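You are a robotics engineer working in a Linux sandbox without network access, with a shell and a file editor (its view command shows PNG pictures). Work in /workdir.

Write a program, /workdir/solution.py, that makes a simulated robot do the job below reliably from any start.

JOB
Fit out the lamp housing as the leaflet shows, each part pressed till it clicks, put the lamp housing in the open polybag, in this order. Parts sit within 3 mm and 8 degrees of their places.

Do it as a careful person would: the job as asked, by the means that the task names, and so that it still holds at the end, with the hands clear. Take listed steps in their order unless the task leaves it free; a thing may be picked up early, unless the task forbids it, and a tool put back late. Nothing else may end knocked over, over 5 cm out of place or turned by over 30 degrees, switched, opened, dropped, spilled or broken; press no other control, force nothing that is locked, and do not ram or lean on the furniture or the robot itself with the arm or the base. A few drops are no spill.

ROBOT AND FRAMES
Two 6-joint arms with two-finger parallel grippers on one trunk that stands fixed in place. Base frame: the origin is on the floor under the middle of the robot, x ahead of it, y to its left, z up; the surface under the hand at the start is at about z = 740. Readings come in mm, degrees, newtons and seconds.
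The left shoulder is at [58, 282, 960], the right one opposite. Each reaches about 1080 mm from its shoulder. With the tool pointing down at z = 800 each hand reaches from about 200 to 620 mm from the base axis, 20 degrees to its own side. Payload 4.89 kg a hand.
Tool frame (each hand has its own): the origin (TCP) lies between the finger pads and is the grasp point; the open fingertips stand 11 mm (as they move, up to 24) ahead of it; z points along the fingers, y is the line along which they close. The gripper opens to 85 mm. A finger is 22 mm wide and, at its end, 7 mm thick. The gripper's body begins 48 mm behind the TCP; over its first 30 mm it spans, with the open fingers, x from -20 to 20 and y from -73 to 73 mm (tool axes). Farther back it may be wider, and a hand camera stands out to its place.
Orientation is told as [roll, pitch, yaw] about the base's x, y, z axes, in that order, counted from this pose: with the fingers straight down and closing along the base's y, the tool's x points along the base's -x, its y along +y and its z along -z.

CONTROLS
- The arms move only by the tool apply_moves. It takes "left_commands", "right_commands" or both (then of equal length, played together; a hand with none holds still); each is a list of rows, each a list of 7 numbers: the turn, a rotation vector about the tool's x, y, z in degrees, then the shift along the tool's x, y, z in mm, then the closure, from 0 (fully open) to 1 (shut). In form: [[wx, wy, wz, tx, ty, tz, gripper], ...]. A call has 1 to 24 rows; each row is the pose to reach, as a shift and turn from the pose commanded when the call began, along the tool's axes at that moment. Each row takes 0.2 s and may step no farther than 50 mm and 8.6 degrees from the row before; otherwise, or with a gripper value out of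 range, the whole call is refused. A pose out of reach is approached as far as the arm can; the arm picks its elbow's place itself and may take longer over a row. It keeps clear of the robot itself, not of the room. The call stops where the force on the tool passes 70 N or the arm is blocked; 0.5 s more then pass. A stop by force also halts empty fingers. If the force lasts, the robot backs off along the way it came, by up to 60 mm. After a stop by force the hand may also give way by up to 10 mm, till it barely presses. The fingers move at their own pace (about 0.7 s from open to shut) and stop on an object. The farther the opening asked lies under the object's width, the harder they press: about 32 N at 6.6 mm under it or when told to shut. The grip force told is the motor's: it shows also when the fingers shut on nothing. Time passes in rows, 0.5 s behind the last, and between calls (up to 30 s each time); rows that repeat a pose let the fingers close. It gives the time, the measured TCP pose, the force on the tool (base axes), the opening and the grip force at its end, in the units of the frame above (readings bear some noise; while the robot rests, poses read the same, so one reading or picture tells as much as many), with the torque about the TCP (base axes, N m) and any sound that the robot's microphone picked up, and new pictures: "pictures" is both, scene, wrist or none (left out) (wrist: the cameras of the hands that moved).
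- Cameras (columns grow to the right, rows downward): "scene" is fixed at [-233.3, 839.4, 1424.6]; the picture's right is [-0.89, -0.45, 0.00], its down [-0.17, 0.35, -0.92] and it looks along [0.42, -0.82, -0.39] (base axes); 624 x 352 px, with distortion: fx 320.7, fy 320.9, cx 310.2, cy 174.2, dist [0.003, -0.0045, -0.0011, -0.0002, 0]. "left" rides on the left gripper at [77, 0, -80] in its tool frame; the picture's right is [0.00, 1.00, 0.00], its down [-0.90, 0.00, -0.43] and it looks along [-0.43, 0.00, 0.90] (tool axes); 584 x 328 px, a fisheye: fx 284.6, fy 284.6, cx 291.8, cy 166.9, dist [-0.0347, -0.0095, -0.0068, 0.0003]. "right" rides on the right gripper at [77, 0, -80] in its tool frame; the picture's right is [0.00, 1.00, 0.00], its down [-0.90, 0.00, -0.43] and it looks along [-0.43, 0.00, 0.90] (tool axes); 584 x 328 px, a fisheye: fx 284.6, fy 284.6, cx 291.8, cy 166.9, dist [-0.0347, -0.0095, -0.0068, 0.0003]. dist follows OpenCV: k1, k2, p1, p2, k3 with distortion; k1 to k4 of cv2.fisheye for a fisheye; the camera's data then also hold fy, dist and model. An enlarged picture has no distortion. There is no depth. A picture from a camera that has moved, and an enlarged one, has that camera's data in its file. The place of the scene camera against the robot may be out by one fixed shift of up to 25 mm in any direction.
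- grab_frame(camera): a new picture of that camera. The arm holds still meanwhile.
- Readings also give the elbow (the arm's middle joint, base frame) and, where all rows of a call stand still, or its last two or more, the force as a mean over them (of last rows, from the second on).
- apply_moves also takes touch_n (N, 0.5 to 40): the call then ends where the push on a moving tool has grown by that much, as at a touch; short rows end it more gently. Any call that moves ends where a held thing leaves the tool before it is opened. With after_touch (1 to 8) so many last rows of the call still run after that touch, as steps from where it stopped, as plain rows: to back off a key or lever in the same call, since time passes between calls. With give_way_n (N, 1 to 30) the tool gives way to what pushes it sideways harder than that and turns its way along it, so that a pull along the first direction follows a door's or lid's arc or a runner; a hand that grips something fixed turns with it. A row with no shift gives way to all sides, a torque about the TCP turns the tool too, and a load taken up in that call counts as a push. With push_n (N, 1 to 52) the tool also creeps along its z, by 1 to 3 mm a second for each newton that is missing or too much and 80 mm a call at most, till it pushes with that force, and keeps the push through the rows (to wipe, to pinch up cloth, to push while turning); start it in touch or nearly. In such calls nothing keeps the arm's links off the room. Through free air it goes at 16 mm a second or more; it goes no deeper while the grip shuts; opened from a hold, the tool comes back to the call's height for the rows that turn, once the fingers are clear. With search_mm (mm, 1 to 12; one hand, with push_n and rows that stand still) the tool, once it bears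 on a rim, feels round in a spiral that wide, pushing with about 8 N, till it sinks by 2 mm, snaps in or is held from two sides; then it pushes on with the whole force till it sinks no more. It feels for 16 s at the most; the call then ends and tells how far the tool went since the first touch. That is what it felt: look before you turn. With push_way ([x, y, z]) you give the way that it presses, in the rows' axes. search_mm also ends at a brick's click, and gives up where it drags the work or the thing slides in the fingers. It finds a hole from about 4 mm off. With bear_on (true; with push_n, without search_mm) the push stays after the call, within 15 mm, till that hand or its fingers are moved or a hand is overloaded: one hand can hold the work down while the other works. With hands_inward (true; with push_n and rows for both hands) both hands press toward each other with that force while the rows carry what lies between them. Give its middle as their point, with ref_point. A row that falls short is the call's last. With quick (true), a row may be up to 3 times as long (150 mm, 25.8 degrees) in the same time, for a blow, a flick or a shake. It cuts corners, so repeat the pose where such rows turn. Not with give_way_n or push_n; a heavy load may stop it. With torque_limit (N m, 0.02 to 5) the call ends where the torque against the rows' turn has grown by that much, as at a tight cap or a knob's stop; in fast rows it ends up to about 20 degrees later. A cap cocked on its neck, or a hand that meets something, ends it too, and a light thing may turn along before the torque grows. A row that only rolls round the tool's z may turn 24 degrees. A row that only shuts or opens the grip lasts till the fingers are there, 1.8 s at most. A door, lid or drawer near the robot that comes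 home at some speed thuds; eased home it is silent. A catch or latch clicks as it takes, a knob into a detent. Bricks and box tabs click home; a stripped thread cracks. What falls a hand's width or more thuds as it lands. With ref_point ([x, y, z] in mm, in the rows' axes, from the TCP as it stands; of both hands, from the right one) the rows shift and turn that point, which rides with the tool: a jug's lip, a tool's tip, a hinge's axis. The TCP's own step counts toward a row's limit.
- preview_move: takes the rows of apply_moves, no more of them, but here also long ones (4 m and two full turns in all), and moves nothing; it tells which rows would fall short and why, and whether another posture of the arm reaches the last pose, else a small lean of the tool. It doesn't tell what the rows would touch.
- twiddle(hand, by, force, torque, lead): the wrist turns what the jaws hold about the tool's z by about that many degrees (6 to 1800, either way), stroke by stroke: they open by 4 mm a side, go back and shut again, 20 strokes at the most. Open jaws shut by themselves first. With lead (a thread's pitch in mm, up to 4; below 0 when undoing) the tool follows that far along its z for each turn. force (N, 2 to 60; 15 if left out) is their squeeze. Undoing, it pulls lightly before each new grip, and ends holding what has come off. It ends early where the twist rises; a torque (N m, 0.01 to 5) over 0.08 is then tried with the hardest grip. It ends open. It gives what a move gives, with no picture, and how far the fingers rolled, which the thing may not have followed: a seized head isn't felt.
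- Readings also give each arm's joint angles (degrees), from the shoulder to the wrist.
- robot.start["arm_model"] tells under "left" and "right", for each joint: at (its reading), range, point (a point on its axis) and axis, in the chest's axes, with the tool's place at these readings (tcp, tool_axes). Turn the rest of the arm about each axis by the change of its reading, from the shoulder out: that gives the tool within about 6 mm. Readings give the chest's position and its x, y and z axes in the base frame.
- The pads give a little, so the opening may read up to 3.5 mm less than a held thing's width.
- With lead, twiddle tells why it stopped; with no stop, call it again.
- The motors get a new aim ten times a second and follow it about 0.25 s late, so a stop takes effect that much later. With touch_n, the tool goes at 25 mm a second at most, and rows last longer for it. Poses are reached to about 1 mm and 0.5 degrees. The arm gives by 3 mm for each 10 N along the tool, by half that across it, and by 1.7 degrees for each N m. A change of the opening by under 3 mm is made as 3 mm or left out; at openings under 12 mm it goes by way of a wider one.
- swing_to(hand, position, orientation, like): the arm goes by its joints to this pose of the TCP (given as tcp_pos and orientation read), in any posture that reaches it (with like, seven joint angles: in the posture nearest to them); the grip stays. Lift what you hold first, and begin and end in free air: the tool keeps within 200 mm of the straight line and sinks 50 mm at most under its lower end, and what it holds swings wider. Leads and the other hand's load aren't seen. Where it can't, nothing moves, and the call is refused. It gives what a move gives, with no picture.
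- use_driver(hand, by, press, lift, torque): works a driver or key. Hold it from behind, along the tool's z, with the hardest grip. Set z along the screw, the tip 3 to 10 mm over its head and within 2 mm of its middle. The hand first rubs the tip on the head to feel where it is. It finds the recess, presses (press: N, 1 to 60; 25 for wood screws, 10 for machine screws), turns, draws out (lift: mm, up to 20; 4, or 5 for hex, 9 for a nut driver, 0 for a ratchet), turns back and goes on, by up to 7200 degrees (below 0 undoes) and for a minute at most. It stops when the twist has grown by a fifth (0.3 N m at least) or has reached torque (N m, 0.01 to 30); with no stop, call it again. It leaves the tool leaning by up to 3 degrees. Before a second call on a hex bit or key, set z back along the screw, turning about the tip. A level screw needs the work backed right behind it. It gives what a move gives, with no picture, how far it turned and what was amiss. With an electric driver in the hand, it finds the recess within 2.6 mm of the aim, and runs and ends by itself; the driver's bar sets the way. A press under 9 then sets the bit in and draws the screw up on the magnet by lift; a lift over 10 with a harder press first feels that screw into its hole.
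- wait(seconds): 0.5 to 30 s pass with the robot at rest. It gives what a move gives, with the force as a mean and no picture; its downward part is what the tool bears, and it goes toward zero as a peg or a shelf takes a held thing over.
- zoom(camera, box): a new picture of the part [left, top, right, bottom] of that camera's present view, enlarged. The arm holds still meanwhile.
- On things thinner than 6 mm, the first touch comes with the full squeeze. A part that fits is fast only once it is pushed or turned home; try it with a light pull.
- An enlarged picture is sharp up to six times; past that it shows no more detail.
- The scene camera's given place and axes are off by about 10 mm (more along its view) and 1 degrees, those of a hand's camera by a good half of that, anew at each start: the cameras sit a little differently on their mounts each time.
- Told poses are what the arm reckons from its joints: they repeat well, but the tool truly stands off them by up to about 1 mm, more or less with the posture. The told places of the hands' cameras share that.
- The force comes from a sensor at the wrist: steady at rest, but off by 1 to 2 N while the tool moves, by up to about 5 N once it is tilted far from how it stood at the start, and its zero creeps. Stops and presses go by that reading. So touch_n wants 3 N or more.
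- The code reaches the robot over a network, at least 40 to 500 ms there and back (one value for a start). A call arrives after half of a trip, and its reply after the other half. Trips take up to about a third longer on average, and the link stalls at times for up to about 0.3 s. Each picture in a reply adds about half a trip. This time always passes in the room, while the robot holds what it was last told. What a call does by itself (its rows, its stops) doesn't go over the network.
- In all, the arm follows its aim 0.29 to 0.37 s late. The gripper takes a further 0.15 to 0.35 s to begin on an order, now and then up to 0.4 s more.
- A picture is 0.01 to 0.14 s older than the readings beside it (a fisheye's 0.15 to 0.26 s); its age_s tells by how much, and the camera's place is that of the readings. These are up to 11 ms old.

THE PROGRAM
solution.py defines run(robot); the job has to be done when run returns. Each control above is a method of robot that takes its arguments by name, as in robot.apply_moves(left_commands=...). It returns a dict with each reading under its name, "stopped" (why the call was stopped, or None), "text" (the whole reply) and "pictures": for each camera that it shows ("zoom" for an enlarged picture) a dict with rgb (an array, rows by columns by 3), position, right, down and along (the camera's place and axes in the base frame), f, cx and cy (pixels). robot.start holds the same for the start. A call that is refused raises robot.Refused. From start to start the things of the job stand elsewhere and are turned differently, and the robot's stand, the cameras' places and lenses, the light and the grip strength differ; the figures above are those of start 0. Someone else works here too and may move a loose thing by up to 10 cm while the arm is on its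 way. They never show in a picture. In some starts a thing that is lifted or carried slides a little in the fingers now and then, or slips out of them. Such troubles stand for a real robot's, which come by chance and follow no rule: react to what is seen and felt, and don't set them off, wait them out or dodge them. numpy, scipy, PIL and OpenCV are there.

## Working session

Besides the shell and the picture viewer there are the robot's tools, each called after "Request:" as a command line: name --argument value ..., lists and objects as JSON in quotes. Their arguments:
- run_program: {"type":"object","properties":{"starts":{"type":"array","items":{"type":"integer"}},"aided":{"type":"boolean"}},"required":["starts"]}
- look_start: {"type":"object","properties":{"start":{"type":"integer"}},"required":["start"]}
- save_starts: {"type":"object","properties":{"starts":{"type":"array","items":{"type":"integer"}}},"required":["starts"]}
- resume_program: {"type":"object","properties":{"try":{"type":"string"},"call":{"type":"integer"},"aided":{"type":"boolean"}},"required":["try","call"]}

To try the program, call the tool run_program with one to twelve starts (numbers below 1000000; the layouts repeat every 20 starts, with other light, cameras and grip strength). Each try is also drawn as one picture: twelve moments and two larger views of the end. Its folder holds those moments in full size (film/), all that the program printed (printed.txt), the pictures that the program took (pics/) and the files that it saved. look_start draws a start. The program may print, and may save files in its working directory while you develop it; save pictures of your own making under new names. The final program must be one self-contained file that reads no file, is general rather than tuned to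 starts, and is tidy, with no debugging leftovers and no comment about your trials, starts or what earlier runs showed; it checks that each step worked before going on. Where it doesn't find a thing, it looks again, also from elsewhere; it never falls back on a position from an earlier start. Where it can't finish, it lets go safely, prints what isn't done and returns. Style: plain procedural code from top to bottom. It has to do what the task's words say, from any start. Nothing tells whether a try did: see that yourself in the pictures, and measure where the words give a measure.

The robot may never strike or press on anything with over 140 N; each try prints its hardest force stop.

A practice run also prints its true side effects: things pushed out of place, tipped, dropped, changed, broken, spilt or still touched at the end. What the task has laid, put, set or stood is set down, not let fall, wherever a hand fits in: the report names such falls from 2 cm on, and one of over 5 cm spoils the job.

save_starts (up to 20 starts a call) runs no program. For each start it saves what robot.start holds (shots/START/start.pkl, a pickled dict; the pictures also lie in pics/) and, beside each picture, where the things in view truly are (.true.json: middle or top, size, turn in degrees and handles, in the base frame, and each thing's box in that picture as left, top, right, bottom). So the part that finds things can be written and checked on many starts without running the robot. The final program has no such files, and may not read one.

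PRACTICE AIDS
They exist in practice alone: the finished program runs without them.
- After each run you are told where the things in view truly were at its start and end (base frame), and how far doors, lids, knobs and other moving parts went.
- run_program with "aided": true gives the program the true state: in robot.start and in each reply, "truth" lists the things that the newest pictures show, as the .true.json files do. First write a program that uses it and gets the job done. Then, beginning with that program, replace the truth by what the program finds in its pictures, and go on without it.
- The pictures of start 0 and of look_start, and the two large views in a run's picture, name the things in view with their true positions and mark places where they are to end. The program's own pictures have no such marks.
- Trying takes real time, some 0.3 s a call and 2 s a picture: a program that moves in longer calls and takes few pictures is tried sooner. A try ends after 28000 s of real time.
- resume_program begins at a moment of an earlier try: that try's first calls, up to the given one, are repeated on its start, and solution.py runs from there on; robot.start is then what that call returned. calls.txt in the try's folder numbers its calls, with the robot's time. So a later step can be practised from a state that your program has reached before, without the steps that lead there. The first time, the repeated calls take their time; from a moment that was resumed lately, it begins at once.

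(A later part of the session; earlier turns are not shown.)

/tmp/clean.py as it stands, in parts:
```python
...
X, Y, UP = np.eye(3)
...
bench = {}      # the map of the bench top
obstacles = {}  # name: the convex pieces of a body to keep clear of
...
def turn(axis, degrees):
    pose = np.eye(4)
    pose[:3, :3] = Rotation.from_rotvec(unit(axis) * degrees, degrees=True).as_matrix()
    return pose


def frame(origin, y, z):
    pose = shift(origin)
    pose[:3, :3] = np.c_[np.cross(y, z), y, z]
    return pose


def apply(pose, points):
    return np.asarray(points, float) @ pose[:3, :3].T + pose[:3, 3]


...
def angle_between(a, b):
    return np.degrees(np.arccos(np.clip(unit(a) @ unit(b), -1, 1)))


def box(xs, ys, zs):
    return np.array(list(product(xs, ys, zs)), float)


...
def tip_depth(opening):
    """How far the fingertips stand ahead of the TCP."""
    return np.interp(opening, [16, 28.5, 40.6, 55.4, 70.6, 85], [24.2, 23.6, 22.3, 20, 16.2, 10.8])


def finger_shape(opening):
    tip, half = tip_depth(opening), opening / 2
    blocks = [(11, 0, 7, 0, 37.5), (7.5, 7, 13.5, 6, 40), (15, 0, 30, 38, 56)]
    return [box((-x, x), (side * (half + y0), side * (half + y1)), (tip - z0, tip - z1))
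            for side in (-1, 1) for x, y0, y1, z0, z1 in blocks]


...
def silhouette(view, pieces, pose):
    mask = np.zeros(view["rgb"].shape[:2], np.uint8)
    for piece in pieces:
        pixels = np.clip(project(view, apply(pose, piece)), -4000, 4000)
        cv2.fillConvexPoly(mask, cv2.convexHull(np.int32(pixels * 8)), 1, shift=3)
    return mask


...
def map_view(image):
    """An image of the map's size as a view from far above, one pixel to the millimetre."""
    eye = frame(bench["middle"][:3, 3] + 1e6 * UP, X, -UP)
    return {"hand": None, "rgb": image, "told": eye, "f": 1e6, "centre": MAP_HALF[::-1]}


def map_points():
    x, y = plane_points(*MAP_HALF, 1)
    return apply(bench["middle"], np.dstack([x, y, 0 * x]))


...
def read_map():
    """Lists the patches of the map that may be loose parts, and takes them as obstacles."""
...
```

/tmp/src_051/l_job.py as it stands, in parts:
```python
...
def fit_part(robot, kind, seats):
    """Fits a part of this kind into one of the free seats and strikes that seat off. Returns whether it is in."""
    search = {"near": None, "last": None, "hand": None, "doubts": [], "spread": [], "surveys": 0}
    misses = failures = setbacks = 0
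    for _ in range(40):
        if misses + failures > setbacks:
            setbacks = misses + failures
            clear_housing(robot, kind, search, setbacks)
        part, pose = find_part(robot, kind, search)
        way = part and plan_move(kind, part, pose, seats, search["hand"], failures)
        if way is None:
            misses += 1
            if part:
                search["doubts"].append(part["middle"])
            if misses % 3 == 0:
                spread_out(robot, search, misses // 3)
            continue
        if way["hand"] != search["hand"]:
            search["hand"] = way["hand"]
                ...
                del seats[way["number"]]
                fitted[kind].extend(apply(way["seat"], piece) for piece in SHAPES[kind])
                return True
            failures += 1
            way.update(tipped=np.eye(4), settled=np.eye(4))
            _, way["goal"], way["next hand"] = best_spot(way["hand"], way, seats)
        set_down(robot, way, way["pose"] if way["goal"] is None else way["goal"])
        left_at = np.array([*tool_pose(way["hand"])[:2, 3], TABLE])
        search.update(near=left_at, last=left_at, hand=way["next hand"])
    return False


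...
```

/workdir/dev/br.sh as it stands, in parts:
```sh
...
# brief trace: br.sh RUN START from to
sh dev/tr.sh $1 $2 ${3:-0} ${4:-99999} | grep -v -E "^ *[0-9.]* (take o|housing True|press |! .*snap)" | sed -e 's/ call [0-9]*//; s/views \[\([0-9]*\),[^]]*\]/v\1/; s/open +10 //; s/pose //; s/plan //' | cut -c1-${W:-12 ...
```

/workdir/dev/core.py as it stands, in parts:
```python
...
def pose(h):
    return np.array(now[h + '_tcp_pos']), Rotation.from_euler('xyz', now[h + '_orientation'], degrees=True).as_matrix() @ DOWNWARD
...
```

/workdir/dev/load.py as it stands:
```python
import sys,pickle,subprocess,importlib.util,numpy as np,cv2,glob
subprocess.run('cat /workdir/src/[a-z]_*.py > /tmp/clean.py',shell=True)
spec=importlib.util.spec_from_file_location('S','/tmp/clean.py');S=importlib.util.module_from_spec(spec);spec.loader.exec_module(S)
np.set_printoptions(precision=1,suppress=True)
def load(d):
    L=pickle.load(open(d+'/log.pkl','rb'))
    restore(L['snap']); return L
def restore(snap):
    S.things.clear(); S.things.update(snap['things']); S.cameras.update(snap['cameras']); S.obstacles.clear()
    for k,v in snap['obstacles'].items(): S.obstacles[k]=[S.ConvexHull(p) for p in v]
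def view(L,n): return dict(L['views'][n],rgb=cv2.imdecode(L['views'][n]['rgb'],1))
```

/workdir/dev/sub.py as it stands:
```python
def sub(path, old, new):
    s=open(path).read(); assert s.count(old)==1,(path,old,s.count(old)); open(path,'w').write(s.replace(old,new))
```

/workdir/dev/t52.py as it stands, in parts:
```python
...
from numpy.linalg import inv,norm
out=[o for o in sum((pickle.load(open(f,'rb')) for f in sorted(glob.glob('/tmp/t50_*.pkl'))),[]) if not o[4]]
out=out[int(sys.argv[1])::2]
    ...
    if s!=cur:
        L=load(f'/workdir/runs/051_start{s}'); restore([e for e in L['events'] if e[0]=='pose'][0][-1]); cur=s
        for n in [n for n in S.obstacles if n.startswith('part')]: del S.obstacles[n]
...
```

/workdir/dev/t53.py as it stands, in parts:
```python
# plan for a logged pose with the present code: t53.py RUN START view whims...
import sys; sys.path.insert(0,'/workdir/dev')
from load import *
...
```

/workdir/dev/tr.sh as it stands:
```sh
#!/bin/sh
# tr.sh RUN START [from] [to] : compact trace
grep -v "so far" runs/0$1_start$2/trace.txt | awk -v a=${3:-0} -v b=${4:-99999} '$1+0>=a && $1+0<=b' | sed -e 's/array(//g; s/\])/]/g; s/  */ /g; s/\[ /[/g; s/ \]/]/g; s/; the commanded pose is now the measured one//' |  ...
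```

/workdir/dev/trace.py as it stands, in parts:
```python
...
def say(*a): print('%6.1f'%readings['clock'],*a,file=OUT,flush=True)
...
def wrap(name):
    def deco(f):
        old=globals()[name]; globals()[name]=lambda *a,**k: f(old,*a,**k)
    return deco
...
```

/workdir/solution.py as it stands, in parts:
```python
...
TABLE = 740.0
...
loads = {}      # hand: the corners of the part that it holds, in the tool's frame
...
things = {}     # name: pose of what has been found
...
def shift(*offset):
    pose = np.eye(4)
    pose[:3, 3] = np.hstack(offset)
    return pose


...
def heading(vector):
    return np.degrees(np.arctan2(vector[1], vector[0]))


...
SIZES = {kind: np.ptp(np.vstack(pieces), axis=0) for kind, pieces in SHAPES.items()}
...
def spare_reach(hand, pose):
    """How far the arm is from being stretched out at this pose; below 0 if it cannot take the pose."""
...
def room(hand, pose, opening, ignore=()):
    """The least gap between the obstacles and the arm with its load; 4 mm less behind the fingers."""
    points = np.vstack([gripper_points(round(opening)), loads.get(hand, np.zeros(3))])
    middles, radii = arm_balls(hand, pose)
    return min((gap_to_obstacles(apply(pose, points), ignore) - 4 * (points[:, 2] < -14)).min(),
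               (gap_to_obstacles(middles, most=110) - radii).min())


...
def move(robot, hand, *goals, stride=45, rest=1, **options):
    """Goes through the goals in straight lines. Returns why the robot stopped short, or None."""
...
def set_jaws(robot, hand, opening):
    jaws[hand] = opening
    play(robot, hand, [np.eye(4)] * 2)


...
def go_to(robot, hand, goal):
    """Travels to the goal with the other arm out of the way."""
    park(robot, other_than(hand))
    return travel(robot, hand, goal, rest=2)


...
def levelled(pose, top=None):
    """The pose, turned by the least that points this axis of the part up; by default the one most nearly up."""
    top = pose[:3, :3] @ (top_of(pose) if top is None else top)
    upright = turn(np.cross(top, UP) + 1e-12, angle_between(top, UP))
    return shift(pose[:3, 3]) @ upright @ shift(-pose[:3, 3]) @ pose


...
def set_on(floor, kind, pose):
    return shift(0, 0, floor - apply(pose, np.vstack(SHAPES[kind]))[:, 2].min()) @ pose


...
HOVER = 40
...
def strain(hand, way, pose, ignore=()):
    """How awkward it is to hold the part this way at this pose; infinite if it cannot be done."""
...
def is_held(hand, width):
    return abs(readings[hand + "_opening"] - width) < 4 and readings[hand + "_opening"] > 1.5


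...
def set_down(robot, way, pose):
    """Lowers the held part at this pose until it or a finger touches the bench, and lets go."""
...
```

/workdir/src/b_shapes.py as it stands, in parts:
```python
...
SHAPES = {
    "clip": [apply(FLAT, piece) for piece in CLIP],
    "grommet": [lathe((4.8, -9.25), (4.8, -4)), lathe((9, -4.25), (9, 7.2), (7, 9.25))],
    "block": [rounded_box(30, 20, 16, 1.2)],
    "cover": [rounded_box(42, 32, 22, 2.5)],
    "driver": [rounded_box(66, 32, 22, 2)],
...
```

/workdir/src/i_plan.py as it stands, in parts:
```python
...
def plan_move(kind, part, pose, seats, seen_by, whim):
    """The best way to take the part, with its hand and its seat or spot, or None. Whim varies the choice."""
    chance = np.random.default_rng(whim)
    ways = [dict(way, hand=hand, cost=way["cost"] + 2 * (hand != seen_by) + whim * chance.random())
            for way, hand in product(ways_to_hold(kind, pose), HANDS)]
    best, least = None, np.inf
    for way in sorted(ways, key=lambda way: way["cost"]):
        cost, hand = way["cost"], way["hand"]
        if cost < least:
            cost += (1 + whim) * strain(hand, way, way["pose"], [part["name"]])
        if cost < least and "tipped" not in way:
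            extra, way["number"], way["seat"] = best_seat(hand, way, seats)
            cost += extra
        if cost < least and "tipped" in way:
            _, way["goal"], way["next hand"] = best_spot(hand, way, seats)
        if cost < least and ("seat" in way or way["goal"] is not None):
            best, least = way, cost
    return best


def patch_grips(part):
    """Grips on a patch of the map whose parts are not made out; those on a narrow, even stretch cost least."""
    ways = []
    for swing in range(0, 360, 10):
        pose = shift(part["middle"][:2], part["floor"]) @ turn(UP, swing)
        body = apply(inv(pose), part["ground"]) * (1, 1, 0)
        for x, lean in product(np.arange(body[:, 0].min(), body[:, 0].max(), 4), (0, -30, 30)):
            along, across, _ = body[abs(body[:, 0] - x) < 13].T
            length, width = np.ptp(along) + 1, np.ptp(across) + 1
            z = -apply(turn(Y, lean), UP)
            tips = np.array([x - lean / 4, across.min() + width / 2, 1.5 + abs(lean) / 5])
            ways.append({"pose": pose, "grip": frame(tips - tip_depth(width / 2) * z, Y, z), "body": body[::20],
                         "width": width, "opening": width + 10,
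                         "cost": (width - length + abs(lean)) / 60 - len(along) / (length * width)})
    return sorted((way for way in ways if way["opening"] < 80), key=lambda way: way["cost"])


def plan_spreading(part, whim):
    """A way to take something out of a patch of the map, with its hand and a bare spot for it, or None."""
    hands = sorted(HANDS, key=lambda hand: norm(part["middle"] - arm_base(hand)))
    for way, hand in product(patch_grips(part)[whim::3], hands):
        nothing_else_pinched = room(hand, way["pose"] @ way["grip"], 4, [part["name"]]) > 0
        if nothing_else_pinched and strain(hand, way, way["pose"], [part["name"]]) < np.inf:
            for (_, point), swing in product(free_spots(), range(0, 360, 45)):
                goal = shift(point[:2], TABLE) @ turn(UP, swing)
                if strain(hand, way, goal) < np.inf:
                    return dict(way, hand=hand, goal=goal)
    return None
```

```bash
cd /workdir && python3 - <<'E'
import sys; sys.path.insert(0,'dev')
from sub import sub
sub('src/i_plan.py','(1 + whim) * strain','(1 + 2 * whim) * strain')
E
cat > dev/t54.py <<'E'
# fallback grips on the no-grip cases: how good are they?
import sys; sys.path.insert(0,'/workdir/dev')
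from load import *
from itertools import product
from numpy.linalg import inv,norm
out=[o for o in sum((pickle.load(open(f,'rb')) for f in sorted(glob.glob('/tmp/t50_*.pkl'))),[]) if not o[4]]
out=out[int(sys.argv[1])::2]
cur=None; ims=[]
for s,kind,k,gap,_,P in out:
    if s!=cur:
        L=load(f'/workdir/runs/051_start{s}'); snap=[e for e in L['events'] if e[0]=='pose'][0][-1]; restore(snap); cur=s
        S.bench.pop('parts',None); S.bench.update({k:(np.float32(v) if k in('tones','quality') else v) for k,v in L['bench'].items()}); S.read_map()
        for n in [n for n in S.obstacles if n.startswith('part')]: del S.obstacles[n]
    w=S.plan_pulling(kind,{'name':'','floor':740.},P,0)
    im=np.full((160,160,3),255,np.uint8); px=lambda p: np.int32((p[:,:2]-P[:2,3])[:,::-1]*-1.6+80)
    for name in ('housing','nest','bag','leaflet'):
        for h in S.obstacles[name][:2 if name=='nest' else 1]: cv2.polylines(im,[cv2.convexHull(px(h.points))],True,(0,0,255) if name!='housing' else (0,160,0))
    for p in S.SHAPES[kind]: cv2.fillConvexPoly(im,cv2.convexHull(px(S.apply(P,p))),(90,90,90))
    if w:
        T=w['pose']@w['grip']; top=S.apply(P,np.vstack(S.SHAPES[kind]))[:,2].max()
        for f in S.finger_shape(w['opening'])[::3]:
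            q=S.apply(T,S.box(*[np.linspace(a,b,25) for a,b in zip(f.min(0),f.max(0))])); q=q[q[:,2]<max(746,(740+top)/2+1)]
            if len(q): cv2.polylines(im,[cv2.convexHull(px(q))],True,(255,0,0))
        cv2.putText(im,'%.0f %.2f'%(S.angle_between(T[:3,2],-S.UP),w['cost']),(2,12),0,.4,(0,0,0))
    cv2.rectangle(im,(0,0),(159,159),(0,0,0)); ims.append(im); print(w is not None)
pickle.dump(ims,open(f'/tmp/ims{sys.argv[1]}.pkl','wb'))
E
python3 - <<'E'
import sys; sys.path.insert(0,'/workdir/dev')
from sub import sub
sub('/workdir/src/i_plan.py','''                    return dict(way, hand=hand, goal=goal)
    return None
''','''                    return dict(way, hand=hand, goal=goal)
    return None


def plan_pulling(kind, part, pose, whim):
    """A way to take a part out of a tight place by whatever edge of it can be reached, or None."""
    ground = map_points()[silhouette(map_view(bench["quality"]), SHAPES[kind], pose) > 0]
    return plan_spreading(dict(part, ground=ground, middle=pose[:3, 3]), whim % 3)
''')
E
cat > dev/t55.sh <<'E'
(timeout 550 python3 dev/t54.py 0 >/tmp/a0 & timeout 550 python3 dev/t54.py 1 > /tmp/a1; wait); cat /tmp/a0 /tmp/a1 | sort | uniq -c
python3 - <<'F'
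import pickle,numpy as np,cv2
ims=pickle.load(open('/tmp/ims0.pkl','rb'))+pickle.load(open('/tmp/ims1.pkl','rb')); ims=ims[:72]
ims+=[0*ims[0]]*(-len(ims)%12)
cv2.imwrite('/workdir/v/m.png',np.vstack([np.hstack(ims[i:i+12]) for i in range(0,len(ims),12)]))
F
E
time sh dev/t55.sh
```

```text
     44 False
     49 True
real	0m40.876s
user	1m17.106s
sys	0m1.946s
```

View /workdir/v/m.png

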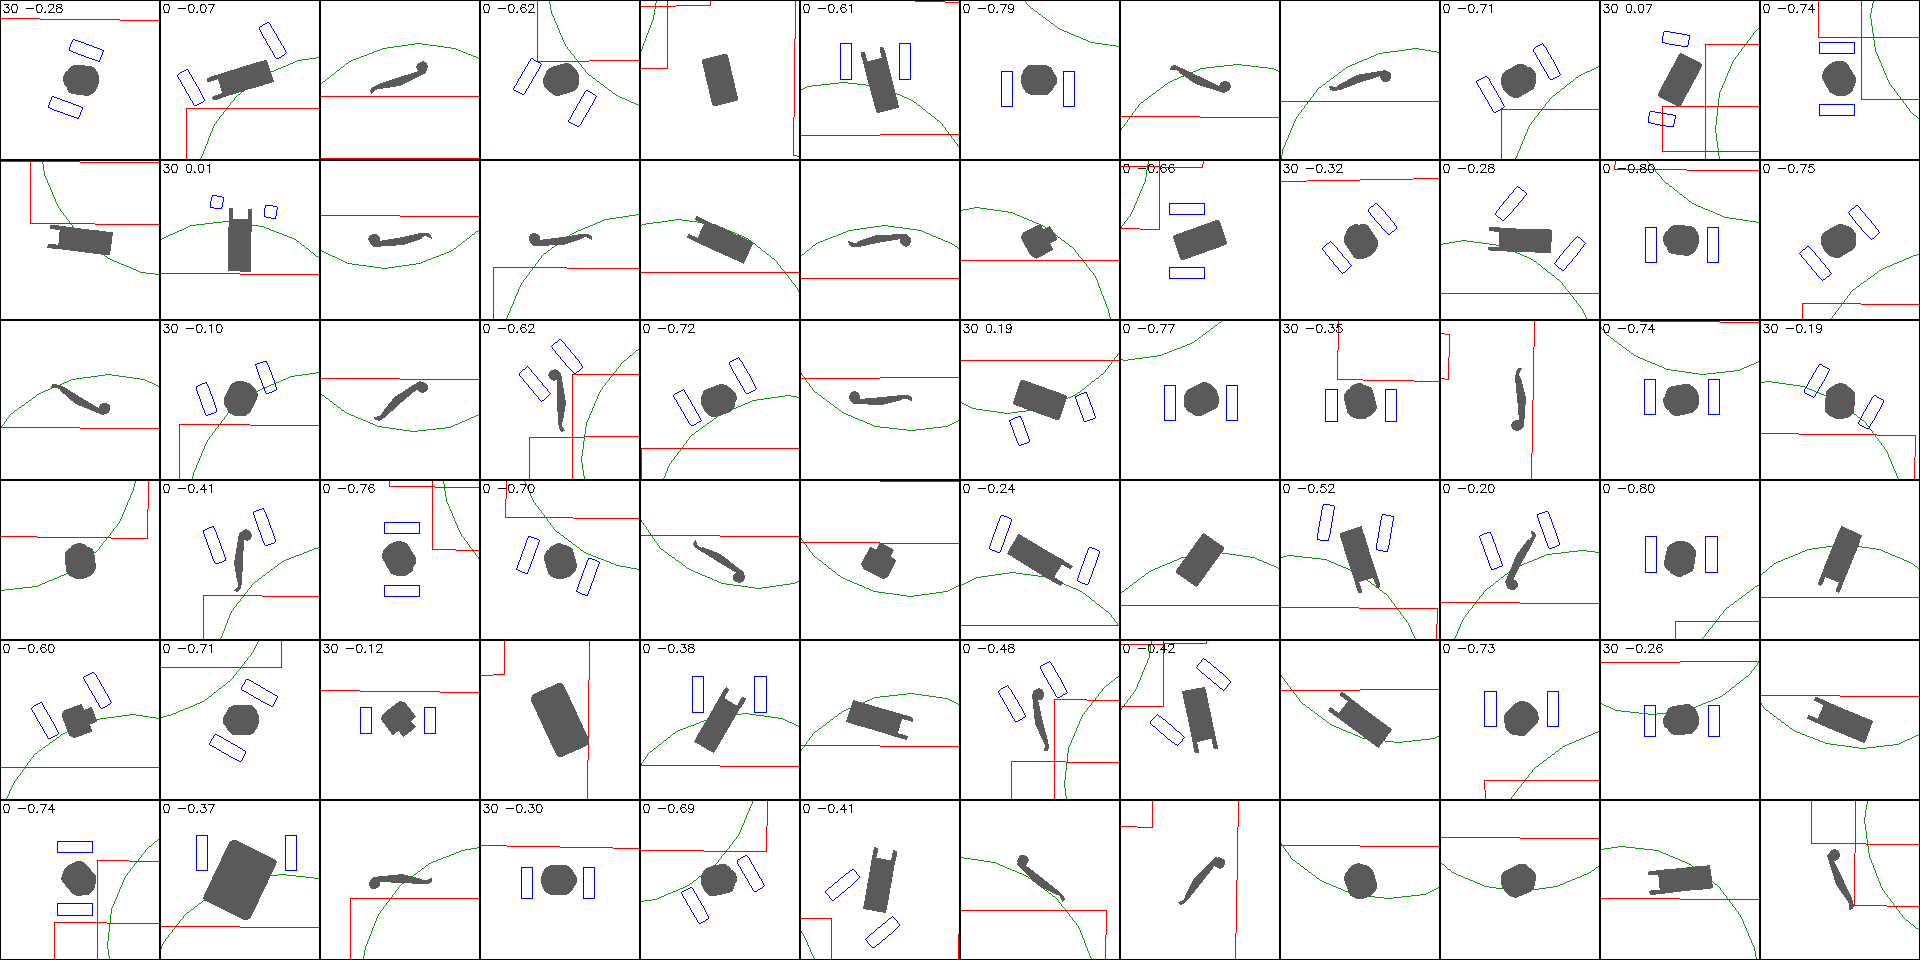

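```bash
cd /workdir && python3 - <<'E'
import sys; sys.path.insert(0,'/workdir/dev')
from sub import sub
sub('/workdir/src/i_plan.py','''body[:, 0].max(), 4), (0, -30, 30)):''','''body[:, 0].max() + 2, 4), (0, 30, 45, 60)):''')
sub('/workdir/src/i_plan.py','''            z = -apply(turn(Y, lean), UP)
            tips = np.array([x - lean / 4, across.min() + width / 2, 1.5 + abs(lean) / 5])
            ways.append({"pose": pose, "grip": frame(tips - tip_depth(width / 2) * z, Y, z), "body": body[::20],
                         "width": width, "opening": width + 10,
                         "cost": (width - length + abs(lean)) / 60 - len(along) / (length * width)})
''','''            z = -apply(turn(Y, lean), UP)
            tips = np.array([x - lean / 4, across.min() + width / 2, 1.5 + 11 * np.sin(np.radians(lean))])
            ways += [{"pose": pose, "grip": frame(tips - tip_depth(width / 2) * z, closing, z), "body": body[::20],
                      "width": width, "opening": width + 10,
                      "cost": (width - length + lean) / 60 - len(along) / (length * width)} for closing in (Y, -Y)]
''')
E
time sh dev/t55.sh
```

```text
     32 False
     61 True
real	1m28.399s
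user	2m35.164s
sys	0m1.688s
```

View /workdir/v/m.png

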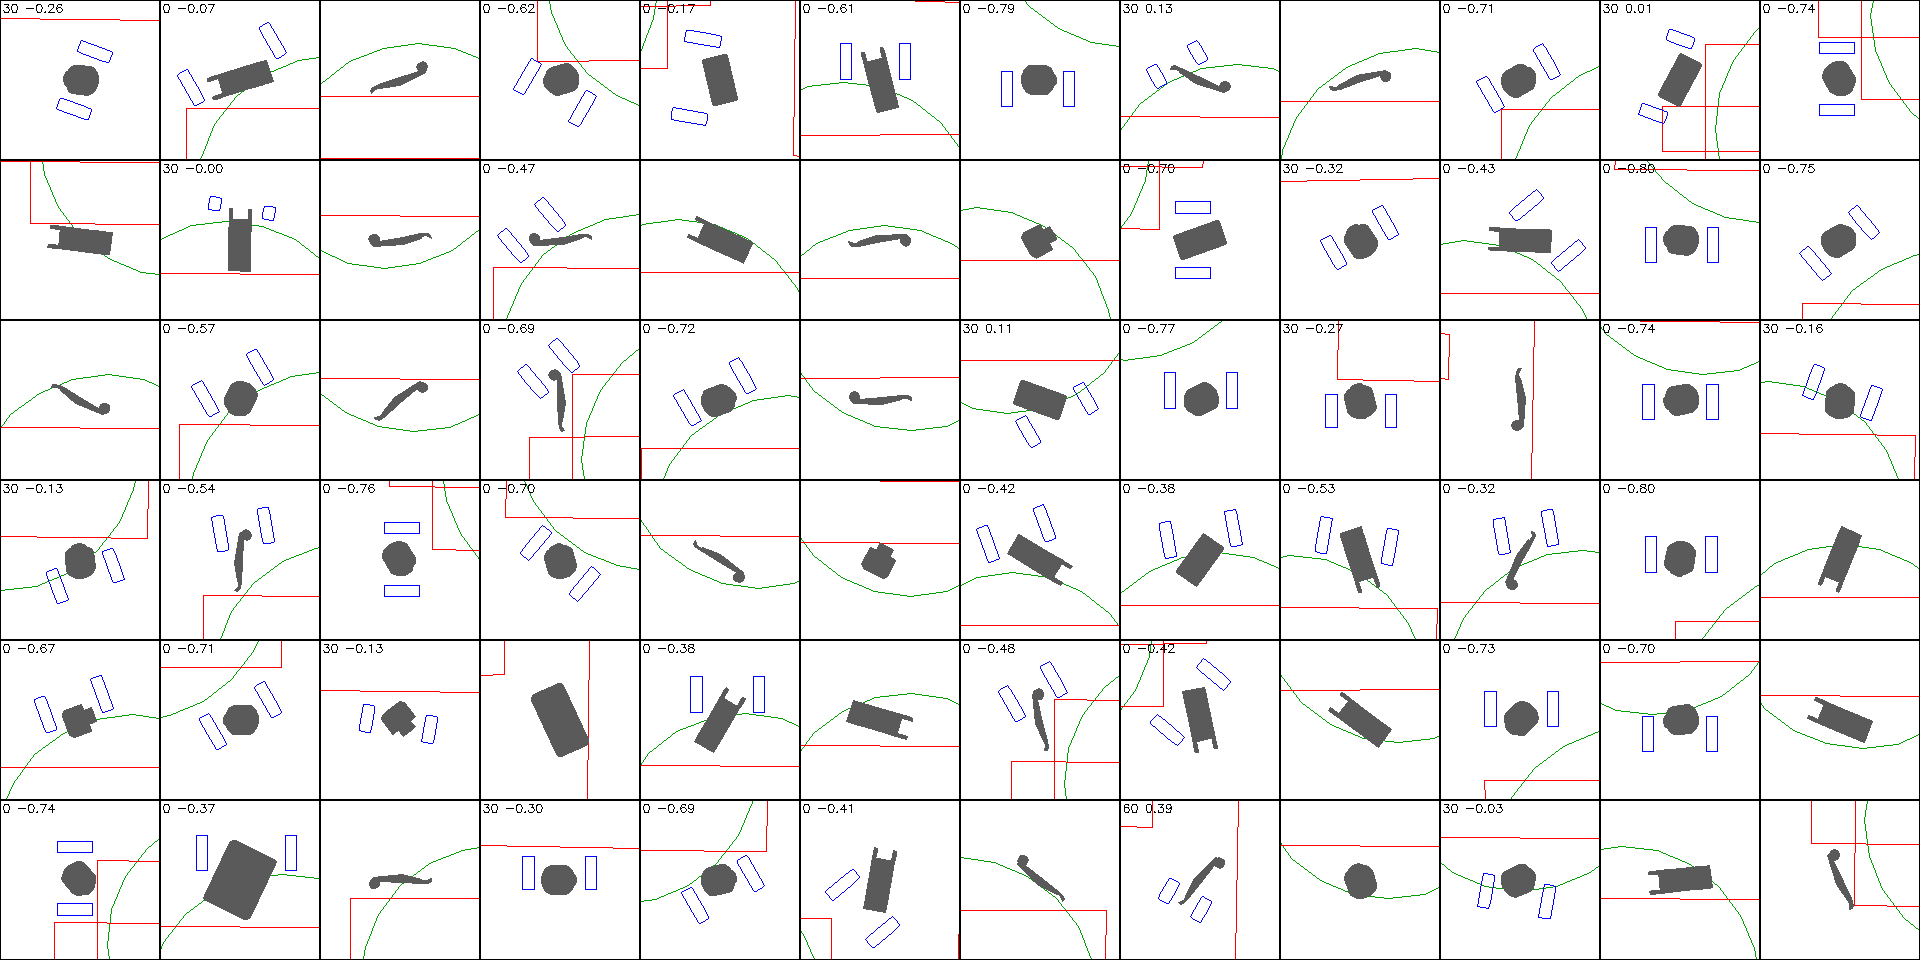

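```bash
cd /workdir && python3 - <<'E'
import sys; sys.path.insert(0,'/workdir/dev')
from sub import sub
sub('/workdir/src/i_plan.py','(0, 30, 45, 60)):','(0, 30, 50)):')
sub('/workdir/src/l_job.py','''        way = part and plan_move(kind, part, pose, seats, search["hand"], failures)
''','''        way = part and (plan_move(kind, part, pose, seats, search["hand"], failures)
                        or plan_pulling(kind, part, pose, setbacks))
''')
sub('/workdir/src/l_job.py','hand=way["next hand"])','hand=way.get("next hand", way["hand"]))')
E
cat dev/chaos.py; cat build.sh; cat dev/t42.py
```

```text
# ======== dev chaos: drop parts on purpose
CHAOS={'left':dict(DROPS),'rng':None}
@wrap('take')
def _(old,robot,way):
    ok=old(robot,way)
    if CHAOS['rng'] is None: CHAOS['rng']=np.random.default_rng(int(abs(robot.start['left_tcp_pos'][0])*10+robot.start['right_tcp_pos'][2]*10)+SEED)
    CHAOS['armed']=ok and CHAOS['left'].get(way.get('kind'),0)>0 and 'seat' in way; CHAOS['way']=way
    return ok
@wrap('travel')
def _(old,robot,hand,goal,rest=1):
    if not (CHAOS.get('armed') and hand in loads): return old(robot,hand,goal,rest)
    CHAOS['armed']=False; way=CHAOS['way']; rng=CHAOS['rng']; CHAOS['left'][way['kind']]-=1
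    if MODE=='tumble':
        P=tool_pose(hand); Q=P@turn(Y,rng.choice([-1,1])*rng.uniform(30,50))
        if spare_reach(hand,Q)<0: Q=P@inv(inv(P)@Q)
        move(robot,hand,shift(0,0,rng.uniform(30,60))@P); move(robot,hand,shift(0,0,tool_pose(hand)[2,3]-P[2,3])@Q)
    elif MODE=='cluster':
        n=bench['parts'][rng.integers(len(bench['parts']))]; edge=map_points()[grown(n['inside'],7)&~grown(n['inside'],5)]; e=edge[rng.integers(len(edge))]
        P=tool_pose(hand); c=apply(P,loads[hand].mean(0)); low=apply(P,np.vstack([loads[hand],gripper_points(85)]))[:,2].min()
        old(robot,hand,shift(e[:2]-c[:2],n['floor']+26-low)@P,2); say('CHAOS beside',min(n['misfits'],key=n['misfits'].get),n['middle'][:2].round())
    elif MODE=='deck':
        P=goal; c=apply(P,loads[hand].mean(0)); a=rng.uniform(0,6.28); e=things['housing'][:2,3]+65*rng.random()**.5*np.array([np.cos(a),np.sin(a)])
        old(robot,hand,shift(e-c[:2],10)@P,2); P=tool_pose(hand); low=apply(P,np.vstack([loads[hand],gripper_points(85)]))[:,2].min(); move(robot,hand,shift(0,0,things['housing'][2,3]+27-low)@P)
    else:
        old(robot,hand,shift(*rng.uniform(-40,40,2),rng.uniform(0,15))@goal,rest)
    set_jaws(robot,hand,85); set_jaws(robot,hand,0); say('CHAOS drop',way['kind'],tool_pose(hand)[:3,3]); return 'left the tool'
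#!/bin/sh
# sh build.sh -> traced dev build; sh build.sh final -> clean; sh build.sh chaos 'MODE="tumble";SEED=0;DROPS={...}'
cd /workdir
if [ "$1" = final ]; then cat src/[a-z]_*.py > solution.py; else cat src/[a-z]_*.py dev/trace.py > solution.py; fi
if [ "$1" = chaos ]; then echo "$2" >> solution.py; cat dev/chaos.py >> solution.py; fi
python3 -m py_compile solution.py && wc -l solution.py
import glob,re,sys,numpy as np
for f in sorted(sum([glob.glob('runs/0%s_start*/trace.txt'%r) for r in sys.argv[1:]],[])):
    T=open(f).read(); m=re.search(r"'housing': \(\[([-\d.]+), ([-\d.]+)\]",T)
    H=np.array(m.groups(),float); kind=None; ev=[]; took=0
    for l in T.split('\n'):
        k=re.match(r"\s*[\d.]+ pose (\w+) ",l)
        if k: kind=k.group(1)
        if ' bag 0' in l and kind: kind='housing'
        if ' take o' in l: took=float(l.split()[0])
        if 'left the tool' in l:
            p=np.array(re.search(r"! \w+ \[([^\]]*)\]",l).group(1).split(),float)
            ev.append('slip:%s(r%d,z%d,t%.0f)'%(kind,np.linalg.norm(p[:2]-H),p[2]-740,float(l.split()[0])-took)); slip=True
        elif 'thud' in l: ev.append('thud')
        if 'PRESS FAILED' in l: ev.append('pressfail:'+kind)
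        elif 'SEAT FAILED' in l and not (ev and (ev[-1].startswith(('slip','pressfail','thud')))): ev.append('seatfail:'+kind)
        if 'NOT THERE' in l: ev.append('moved:'+kind)
        elif 'TAKE FAILED' in l and not (ev and ev[-1].startswith(('moved','slip'))): ev.append('takefail:'+kind)
        for w in ('SPREAD','STRAY','NO PLAN','NO VIEWPOINT','RISK','pop','blocked','housing False','search housing'):
            if w in l: ev.append(w)
        h=re.search(r'housing True \[\s*([-\d.]+)\s+([-\d.]+)',l)
        if h and np.hypot(*map(float,h.groups()))>4 and kind!='housing': ev.append('shift%.0f'%np.hypot(*map(float,h.groups())))
    print(f[5:-10].replace('_start',':'),*ev)
```

```bash
cd /workdir && cat > dev/shove.py <<'E'


# ======== dev chaos: set parts down beside the flange and push them under it
CHAOS={'left':dict(DROPS),'rng':None}
@wrap('take')
def _(old,robot,way):
    ok=old(robot,way); hand=way['hand']; kind=way.get('kind')
    if CHAOS['rng'] is None: CHAOS['rng']=np.random.default_rng(int(abs(robot.start['left_tcp_pos'][0])*10+robot.start['right_tcp_pos'][2]*10)+SEED)
    rng=CHAOS['rng']
    if not (ok and CHAOS['left'].get(kind,0)>0 and norm((way['pose'][:3,3]-things['housing'][:3,3])[:2])>135): return ok
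    H=shift(things['housing'][:2,3],TABLE)
    for _ in range(300):
        A=H@turn(UP,rng.uniform(0,360)); lying=shift(-way['pose'][:3,3])@levelled(way['pose'])
        goal=set_on(TABLE,kind,A@shift(128,0,0)@turn(UP,rng.uniform(0,360))@lying)
        if strain(hand,way,shift(0,0,2)@goal)>1: continue
        z=-apply(turn(Y,35),UP); deep=rng.uniform(*DEEP)+SIZES[kind].min()/2
        P=[A@frame(np.array([r,0,9.5])-24*z,Y*rng.choice([-1,1]) if 0 else -Y,z) for r in (170,deep+5)]
        held=loads.pop(hand); good=all(spare_reach(hand,p)>10 and room(hand,p,0)>1 for p in P+[shift(0,0,40)@P[0]]); loads[hand]=held
        if good: break
    else: return ok
    CHAOS['left'][kind]-=1
    go_to(robot,hand,shift(0,0,HOVER)@goal@way['grip'])
    if not is_held(hand,way['width']): return ok
    if kind=='grommet': set_jaws(robot,hand,60); loads.pop(hand)
    else: set_down(robot,way,goal)
    set_jaws(robot,hand,0); go_to(robot,hand,shift(0,0,40)@P[0]); move(robot,hand,P[0],stride=10); move(robot,hand,P[1],stride=5,touch_n=4); move(robot,hand,P[0],shift(0,0,40)@P[0],stride=20)
    loads[hand]=held; say('CHAOS shove',kind,'azimuth %.0f to r %.0f'%(heading(A[:3,0]),deep)); return ok
E
cat src/[a-z]_*.py dev/trace.py > solution.py; echo 'SEED=0;DEEP=(70,88);DROPS=dict(clip=2,grommet=2,block=1,cover=1)' >> solution.py; cat dev/shove.py >> solution.py; python3 -m py_compile solution.py
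```

```text
(no output)
```

Request:
run_program --starts '[1,2,5,6,7,12]' --aided true

```text
start 1: the program ran to its end; ended at 1621 s after 666 calls; force stops 0; side effects: none; picture: runs/052_start1/film.png
truly, at the start (base frame, mm): spring clip middle [902.0, 322.0, 747.0], turned 16.0 degrees; spring clip middle [632.0, 4.0, 747.0], turned -157.0 degrees; terminal block middle [833.0, 240.0, 748.0], turned 48.0 degrees; terminal cover middle [871.0, 53.0, 751.0], turned -121.0 degrees; lamp driver middle [939.0, 137.0, 751.0], turned 124.0 degrees; lamp housing middle [762.0, -100.0, 802.0], turned -90.0 degrees; open polybag middle [762.0, -390.0, 779.0]
truly, at the end (base frame, mm): spring clip middle [760.0, -465.0, 765.0], turned -89.0 degrees; spring clip middle [760.0, -311.0, 765.0], turned 91.0 degrees; cable grommet middle [760.0, -388.0, 783.0], turned 57.0 degrees; terminal block middle [726.0, -388.0, 789.0], turned -90.0 degrees; terminal cover middle [726.0, -388.0, 792.0], turned -89.0 degrees; lamp driver middle [793.0, -388.0, 792.0], turned -90.0 degrees; lamp housing middle [760.0, -388.0, 772.0], turned -90.0 degrees; open polybag middle [762.0, -390.0, 778.0]

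start 2: the program ran to its end; ended at 1787 s after 728 calls; force stops 0; side effects: none; picture: runs/052_start2/film.png
truly, at the start (base frame, mm): spring clip middle [614.0, 205.0, 747.0], turned -99.0 degrees; spring clip middle [461.0, 227.0, 747.0], turned -113.0 degrees; cable grommet middle [682.0, 386.0, 749.0], turned 147.0 degrees; terminal block middle [479.0, 98.0, 748.0], turned 4.0 degrees; terminal cover middle [573.0, 473.0, 751.0], turned 172.0 degrees; lamp driver middle [689.0, 229.0, 751.0], turned -91.0 degrees; lamp housing middle [612.0, 50.0, 802.0], turned -90.0 degrees; open polybag middle [612.0, -240.0, 779.0]
truly, at the end (base frame, mm): spring clip middle [611.0, -315.0, 765.0], turned -89.0 degrees; spring clip middle [611.0, -161.0, 765.0], turned 91.0 degrees; cable grommet middle [611.0, -238.0, 783.0], turned -93.0 degrees; terminal block middle [577.0, -238.0, 789.0], turned 90.0 degrees; terminal cover middle [577.0, -238.0, 792.0], turned -90.0 degrees; lamp driver middle [644.0, -238.0, 792.0], turned -90.0 degrees; lamp housing middle [611.0, -238.0, 772.0], turned -90.0 degrees; open polybag middle [612.0, -240.0, 778.0]

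start 5: the program ran to its end; ended at 1355 s after 665 calls; force stops 0; side effects: none; picture: runs/052_start5/film.png
truly, at the start (base frame, mm): spring clip middle [387.0, 367.0, 747.0], turned 2.0 degrees; spring clip middle [793.0, 390.0, 747.0], turned 36.0 degrees; cable grommet middle [658.0, 229.0, 749.0], turned 75.0 degrees; terminal block middle [659.0, 425.0, 748.0], turned 8.0 degrees; terminal cover middle [601.0, 290.0, 751.0], turned -168.0 degrees; lamp driver middle [408.0, 113.0, 751.0], turned -30.0 degrees; lamp housing middle [562.0, 100.0, 802.0], turned -90.0 degrees; open polybag middle [562.0, -190.0, 779.0]; leaflet middle [813.0, 69.0, 873.0], turned -96.0 degrees
truly, at the end (base frame, mm): spring clip middle [560.0, -115.0, 765.0], turned 89.0 degrees; spring clip middle [560.0, -269.0, 765.0], turned -90.0 degrees; cable grommet middle [560.0, -192.0, 783.0], turned 13.0 degrees; terminal block middle [526.0, -192.0, 789.0], turned -90.0 degrees; terminal cover middle [526.0, -192.0, 792.0], turned 90.0 degrees; lamp driver middle [593.0, -192.0, 792.0], turned -90.0 degrees; lamp housing middle [560.0, -192.0, 772.0], turned -90.0 degrees; open polybag middle [562.0, -190.0, 778.0]

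start 6: the program ran to its end; ended at 1623 s after 791 calls; force stops 0; side effects: none; picture: runs/052_start6/film.png
truly, at the start (base frame, mm): spring clip middle [876.0, 76.0, 747.0], turned -75.0 degrees; spring clip middle [766.0, 134.0, 747.0], turned -88.0 degrees; cable grommet middle [531.0, 83.0, 749.0], turned -95.0 degrees; terminal block middle [757.0, 91.0, 748.0], turned 8.0 degrees; terminal cover middle [707.0, 327.0, 751.0], turned 157.0 degrees; lamp driver middle [557.0, 6.0, 751.0], turned -55.0 degrees; lamp housing middle [712.0, -50.0, 802.0], turned -90.0 degrees; open polybag middle [712.0, -340.0, 779.0]
truly, at the end (base frame, mm): spring clip middle [716.0, -262.0, 765.0], turned 89.0 degrees; spring clip middle [715.0, -416.0, 765.0], turned -90.0 degrees; cable grommet middle [715.0, -339.0, 783.0], turned -61.0 degrees; terminal block middle [681.0, -339.0, 789.0], turned -91.0 degrees; terminal cover middle [681.0, -339.0, 792.0], turned -90.0 degrees; lamp driver middle [748.0, -339.0, 792.0], turned -90.0 degrees; lamp housing middle [715.0, -339.0, 772.0], turned -90.0 degrees; open polybag middle [712.0, -340.0, 778.0]

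start 7: the program ran to its end; ended at 1477 s after 713 calls; force stops 0; side effects: none; picture: runs/052_start7/film.png
truly, at the start (base frame, mm): spring clip middle [677.0, 436.0, 747.0], turned -104.0 degrees; spring clip middle [781.0, 193.0, 747.0], turned 69.0 degrees; cable grommet middle [769.0, 236.0, 749.0], turned 3.0 degrees; terminal block middle [584.0, 34.0, 748.0], turned -179.0 degrees; terminal cover middle [747.0, 372.0, 751.0], turned 93.0 degrees; lamp driver middle [837.0, 92.0, 751.0], turned 91.0 degrees; lamp housing middle [712.0, 50.0, 802.0], turned -90.0 degrees; open polybag middle [712.0, -240.0, 779.0]
truly, at the end (base frame, mm): spring clip middle [710.0, -315.0, 765.0], turned -90.0 degrees; spring clip middle [709.0, -160.0, 765.0], turned 91.0 degrees; cable grommet middle [710.0, -238.0, 783.0], turned 117.0 degrees; terminal block middle [676.0, -238.0, 789.0], turned 90.0 degrees; terminal cover middle [676.0, -238.0, 792.0], turned 90.0 degrees; lamp driver middle [743.0, -237.0, 792.0], turned -90.0 degrees; lamp housing middle [710.0, -238.0, 772.0], turned -90.0 degrees; open polybag middle [712.0, -240.0, 778.0]

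start 12: the program ran to its end; ended at 1454 s after 660 calls; force stops 0; side effects: none; picture: runs/052_start12/film.png
truly, at the start (base frame, mm): spring clip middle [716.0, 443.0, 747.0], turned -87.0 degrees; spring clip middle [374.0, 306.0, 747.0], turned 178.0 degrees; cable grommet middle [554.0, 214.0, 749.0], turned 139.0 degrees; terminal block middle [636.0, 207.0, 748.0], turned 136.0 degrees; terminal cover middle [617.0, 313.0, 751.0], turned -146.0 degrees; lamp driver middle [558.0, 463.0, 751.0], turned 95.0 degrees; lamp housing middle [562.0, 50.0, 802.0], turned -90.0 degrees; open polybag middle [562.0, -240.0, 779.0]; leaflet middle [852.0, 165.0, 873.0], turned -84.0 degrees
truly, at the end (base frame, mm): spring clip middle [560.0, -314.0, 765.0], turned -90.0 degrees; spring clip middle [560.0, -160.0, 765.0], turned 90.0 degrees; cable grommet middle [560.0, -237.0, 783.0], turned 100.0 degrees; terminal block middle [526.0, -237.0, 789.0], turned 90.0 degrees; terminal cover middle [526.0, -237.0, 792.0], turned -90.0 degrees; lamp driver middle [593.0, -237.0, 792.0], turned -90.0 degrees; lamp housing middle [560.0, -237.0, 772.0], turned -90.0 degrees; open polybag middle [562.0, -240.0, 778.0]
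```

```bash
cd /workdir; python3 dev/t42.py 52; for s in 1 2 5 6 7 12; do echo == $s; W=130 sh dev/tr.sh 52 $s | awk '/CHAOS/{print; n=1; next} n&&/pose|NO PLAN|SPREAD|plan|TAKE FAILED|RISK/{print} /take o/{n=0}' | sed -e 's/ call [0-9]*//; s/views \[\([0-9]*\),[^]]*\]/v\1/' ; done | cut -c1-120 | head -150
```

```text
052:1 NO PLAN SPREAD takefail:clip seatfail:block NO VIEWPOINT seatfail:cover NO VIEWPOINT
052:12 seatfail:clip RISK seatfail:grommet seatfail:block seatfail:cover
052:2 seatfail:grommet NO VIEWPOINT seatfail:grommet SPREAD seatfail:block NO VIEWPOINT seatfail:cover
052:5 RISK seatfail:grommet SPREAD seatfail:block seatfail:cover
052:6 seatfail:clip seatfail:grommet SPREAD seatfail:grommet seatfail:block seatfail:cover SPREAD
052:7 moved:clip seatfail:grommet seatfail:block seatfail:cover
== 1
 201.2 CHAOS shove clip azimuth 159 to r 91
 222.6 pose clip left 0.92 ([630.4, 4.6, 746.9], [0., 100., 0.], -108) v24
 222.6 plan left cost 4.0 close x tilt 0 open +10 roll 50 to [772. 105.] next left
 273.2 CHAOS shove clip azimuth 177 to r 86
 294.8 pose clip left 0.92 ([644.5, -93.3, 746.9], [-0., 100., 0.], -55) v29
 294.8 plan left cost 4.3 close x tilt 10 open +10 roll 54 to [772. 105.] next left
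 834.2 CHAOS shove block azimuth -156 to r 86
 924.0 pose block right 0.98 ([689.4, -130.9, 748.], [0., 0., 100.], 113) v91
 924.0 plan right cost 18.1 close x tilt 45 open +10 roll 0 to [797. 80.] next left
1126.2 CHAOS shove cover azimuth -161 to r 92
1216.2 pose cover right 0.94 ([690. , -123.1, 751.], [0., 0., -100.], 108) v124
1216.2 plan right cost 5.0 close x tilt 42 open +10 roll 85 to [747. 105.] next left
== 2
 189.0 CHAOS shove clip azimuth -150 to r 81
 210.8 pose clip left 0.87 ([505.6, -7.5, 743.3], [-19., 0., -98.], 146) v24
 210.8 plan left cost 15.5 close y tilt 36 open +10 roll 0 to [621. 305.] next left
 336.1 CHAOS shove clip azimuth -154 to r 85
 358.4 pose clip left 0.88 ([506.6, -2.3, 743.3], [-19., -0., -98.], 20) v34
 358.4 plan left cost 4.0 close y tilt 50 open +10 roll 108 to [621. 305.] next left
 695.4 CHAOS shove grommet azimuth -153 to r 87
 795.0 pose grommet left 0.89 ([490.5, 15.5, 749.], [100., 0., -0.], -131) v79
 795.0 plan left cost 4.5 close y tilt 42 open +10 roll 85 to [621. 305.] next left
 903.0 CHAOS shove grommet azimuth -171 to r 95
 937.2 SPREAD [517. 35.] view 91 left width 19 cost -0.78 at [513. 37.] to [621. 305.]
1191.4 CHAOS shove block azimuth -154 to r 86
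1282.7 pose block left 0.98 ([546.9, 18.5, 748.], [0., 0., -100.], 113) v130
1282.7 plan left cost 21.1 close x tilt 60 open +10 roll 0 to [621. 305.] next left
1492.5 CHAOS shove cover azimuth 143 to r 90
1529.7 pose cover right 0.97 ([535.2, 100.3, 751.], [0., -0., -100.], 49) v148
1529.7 plan right cost 15.6 close x tilt 0 open +10 roll 0 to [596. 230.] next left
== 5
 169.7 CHAOS shove clip azimuth -142 to r 89
 188.8 pose clip left 0.90 ([465.6, 28.4, 743.3], [-19., 0., -98.], 147) v24
 188.8 plan left cost 15.5 close y tilt 36 open +10 roll 0 to [547. 355.] next left
 292.3 CHAOS shove clip azimuth -143 to r 91
 310.3 pose clip left 0.89 ([461.1, 26.5, 743.3], [-19., -0., -98.], 48) v34
 310.3 plan left cost 4.3 close y tilt 34 open +10 roll 108 to [572. 380.] next left
 575.8 CHAOS shove grommet azimuth -161 to r 85
 611.4 SPREAD [416. 109.] view 70 left width 37 cost -0.77 at [400. 118.] to [672. 230.]
 759.6 CHAOS shove grommet azimuth 170 to r 88
 776.4 pose grommet left 0.93 ([413.2, 102.4, 749.3], [0., -0., -100.], 41) v86
 776.4 plan left cost 4.1 close x tilt 42 open +10 roll 85 to [672. 330.] next left
 984.1 CHAOS shove block azimuth -143 to r 82
1007.3 pose block left 0.97 ([475.2, 30. , 748.], [0., 0., 100.], 137) v109
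1007.3 plan left cost 2.3 close x tilt 0 open +5 SEAT 0
1114.8 CHAOS shove cover azimuth -149 to r 92
1137.8 pose cover left 0.89 ([491.5, 44.6, 756.], [0., 100., -0.], 90) v122
1137.8 plan left cost 26.4 close x tilt 45 open +10 roll 0 to [597. 280.] next left
== 6
 157.3 CHAOS shove clip azimuth -172 to r 92
 176.1 pose clip left 0.86 ([595.9, -65.5, 746.9], [-0., 100., 0.], -72) v24
 176.1 plan left cost 4.0 close x tilt 0 open +10 roll 50 to [722. 155.] next left
 268.3 CHAOS shove clip azimuth -177 to r 79
 337.5 pose clip left 0.93 ([875.9, 75.3, 746.9], [-0., 100., 0.], -27) v43
 337.5 plan left cost 4.5 close x tilt 10 open +10 roll 54 to [722. 155.] next left
 572.1 CHAOS shove grommet azimuth -153 to r 93
 656.7 SPREAD [597. -286.] view 88 None
 681.7 pose grommet right 0.92 ([589.1, -86.4, 749.], [100., 0., -0.], -137) v93
 681.7 plan right cost 4.9 close y tilt 42 open +10 roll 85 to [722. 155.] next left
 781.4 CHAOS shove grommet azimuth -154 to r 94
 859.8 pose grommet right 0.92 ([524.8, -166.9, 749.6], [77., 0., 64.], 45) v120
 859.8 plan right cost 4.2 close y tilt 2 open +10 roll 85 to [722. 155.] next left
1021.5 CHAOS shove block azimuth -158 to r 89
1051.5 pose block right 0.98 ([605.5, -93. , 748.], [0., -0., 100.], 119) v139
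1051.5 plan right cost 1.0 close x tilt 0 open +10 SEAT 0
1167.8 CHAOS shove cover azimuth -171 to r 95
1245.2 pose cover right 0.94 ([635.4, -61.1, 751.], [0., -0., -100.], 99) v167
1245.2 plan right cost 5.0 close x tilt 42 open +10 roll 85 to [722. 155.] next left
== 7
 156.6 CHAOS shove clip azimuth 138 to r 86
 174.4 pose clip left 0.89 ([624.7, 126.5, 746.9], [0., 100., 0.], 128) v24
 174.4 plan left cost 12.5 close z tilt 0 open +10 roll 0 to [697. 254.] next left
 305.3 CHAOS shove clip azimuth 165 to r 92
 323.1 pose clip left 0.90 ([596.9, 79.1, 746.9], [-0., 100., 0.], -136) v42
 323.1 plan left cost 4.5 close x tilt 10 open +10 roll 54 to [697. 229.] next left
 583.7 CHAOS shove grommet azimuth 140 to r 87
 665.1 pose grommet left 0.89 ([637.8, 111.9, 749.], [100., -0., 0.], -132) v78
 665.1 plan left cost 14.9 close y tilt 0 open +10 roll 0 to [722. 254.] next left
 747.8 CHAOS shove grommet azimuth 164 to r 92
 765.0 pose grommet left 0.91 ([599.6, 78.9, 749.], [100., 0., 0.], -33) v88
 765.0 plan left cost 13.4 close z tilt 0 open +10 roll 0 to [722. 254.] next left
1011.4 CHAOS shove block azimuth 140 to r 96
1044.6 pose block right 0.97 ([634. , 115.3, 748.], [-0., 0., 100.], 58) v116
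1044.6 plan right cost 2.4 close x tilt 0 open +5 SEAT 0
1157.8 CHAOS shove cover azimuth -169 to r 87
1232.5 pose cover left 0.95 ([645. , 32.4, 751.], [-0., -0., -100.], 90) v144
1232.5 plan left cost 21.1 close x tilt 45 open +10 roll 0 to [722. 254.] next left
== 12
 168.2 CHAOS shove clip azimuth 171 to r 88
 187.7 pose clip left 0.91 ([443.5, 67.9, 746.9], [0., 100., 0.], -128) v24
 187.7 plan left cost 4.0 close x tilt 0 open +10 roll 50 to [671. 381.] next left
 290.3 CHAOS shove clip azimuth -166 to r 83
 333.8 pose clip left 0.89 ([372.5, 306. , 746.9], [-0., 100., 0.], -133) v41
 333.8 plan left cost 5.5 close x tilt 10 open +10 roll 48 to [596. 281.] next left
 571.8 CHAOS shove grommet azimuth -172 to r 96
 614.7 pose grommet left 0.91 ([439. , 56.2, 749.], [100., -0., -0.], -9) v68
 614.7 plan left cost 13.4 close z tilt 0 open +10 roll 0 to [571. 256.] next left
 721.6 CHAOS shove grommet azimuth -171 to r 91
 740.4 pose grommet left 0.94 ([435.2, 13.6, 749.3], [-0., 0., -100.], -67) v78
 740.4 plan left cost 4.0 close x tilt 42 open +10 roll 85 to [571. 256.] next left
 960.0 CHAOS shove block azimuth -160 to r 87
 988.7 pose block right 0.98 ([453.1, 8.4, 748.], [0., 0., 100.], 103) v101
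 988.7 plan right cost 0.9 close x tilt 0 open +10 SEAT 0
1108.0 CHAOS shove cover azimuth -147 to r 96
1138.6 pose cover right 0.95 ([486.8, 1.2, 751.], [0., 0., -100.], 121) v114
1138.6 plan right cost 6.0 close x tilt 42 open +5 roll 85 to [671. 181.] next left
```

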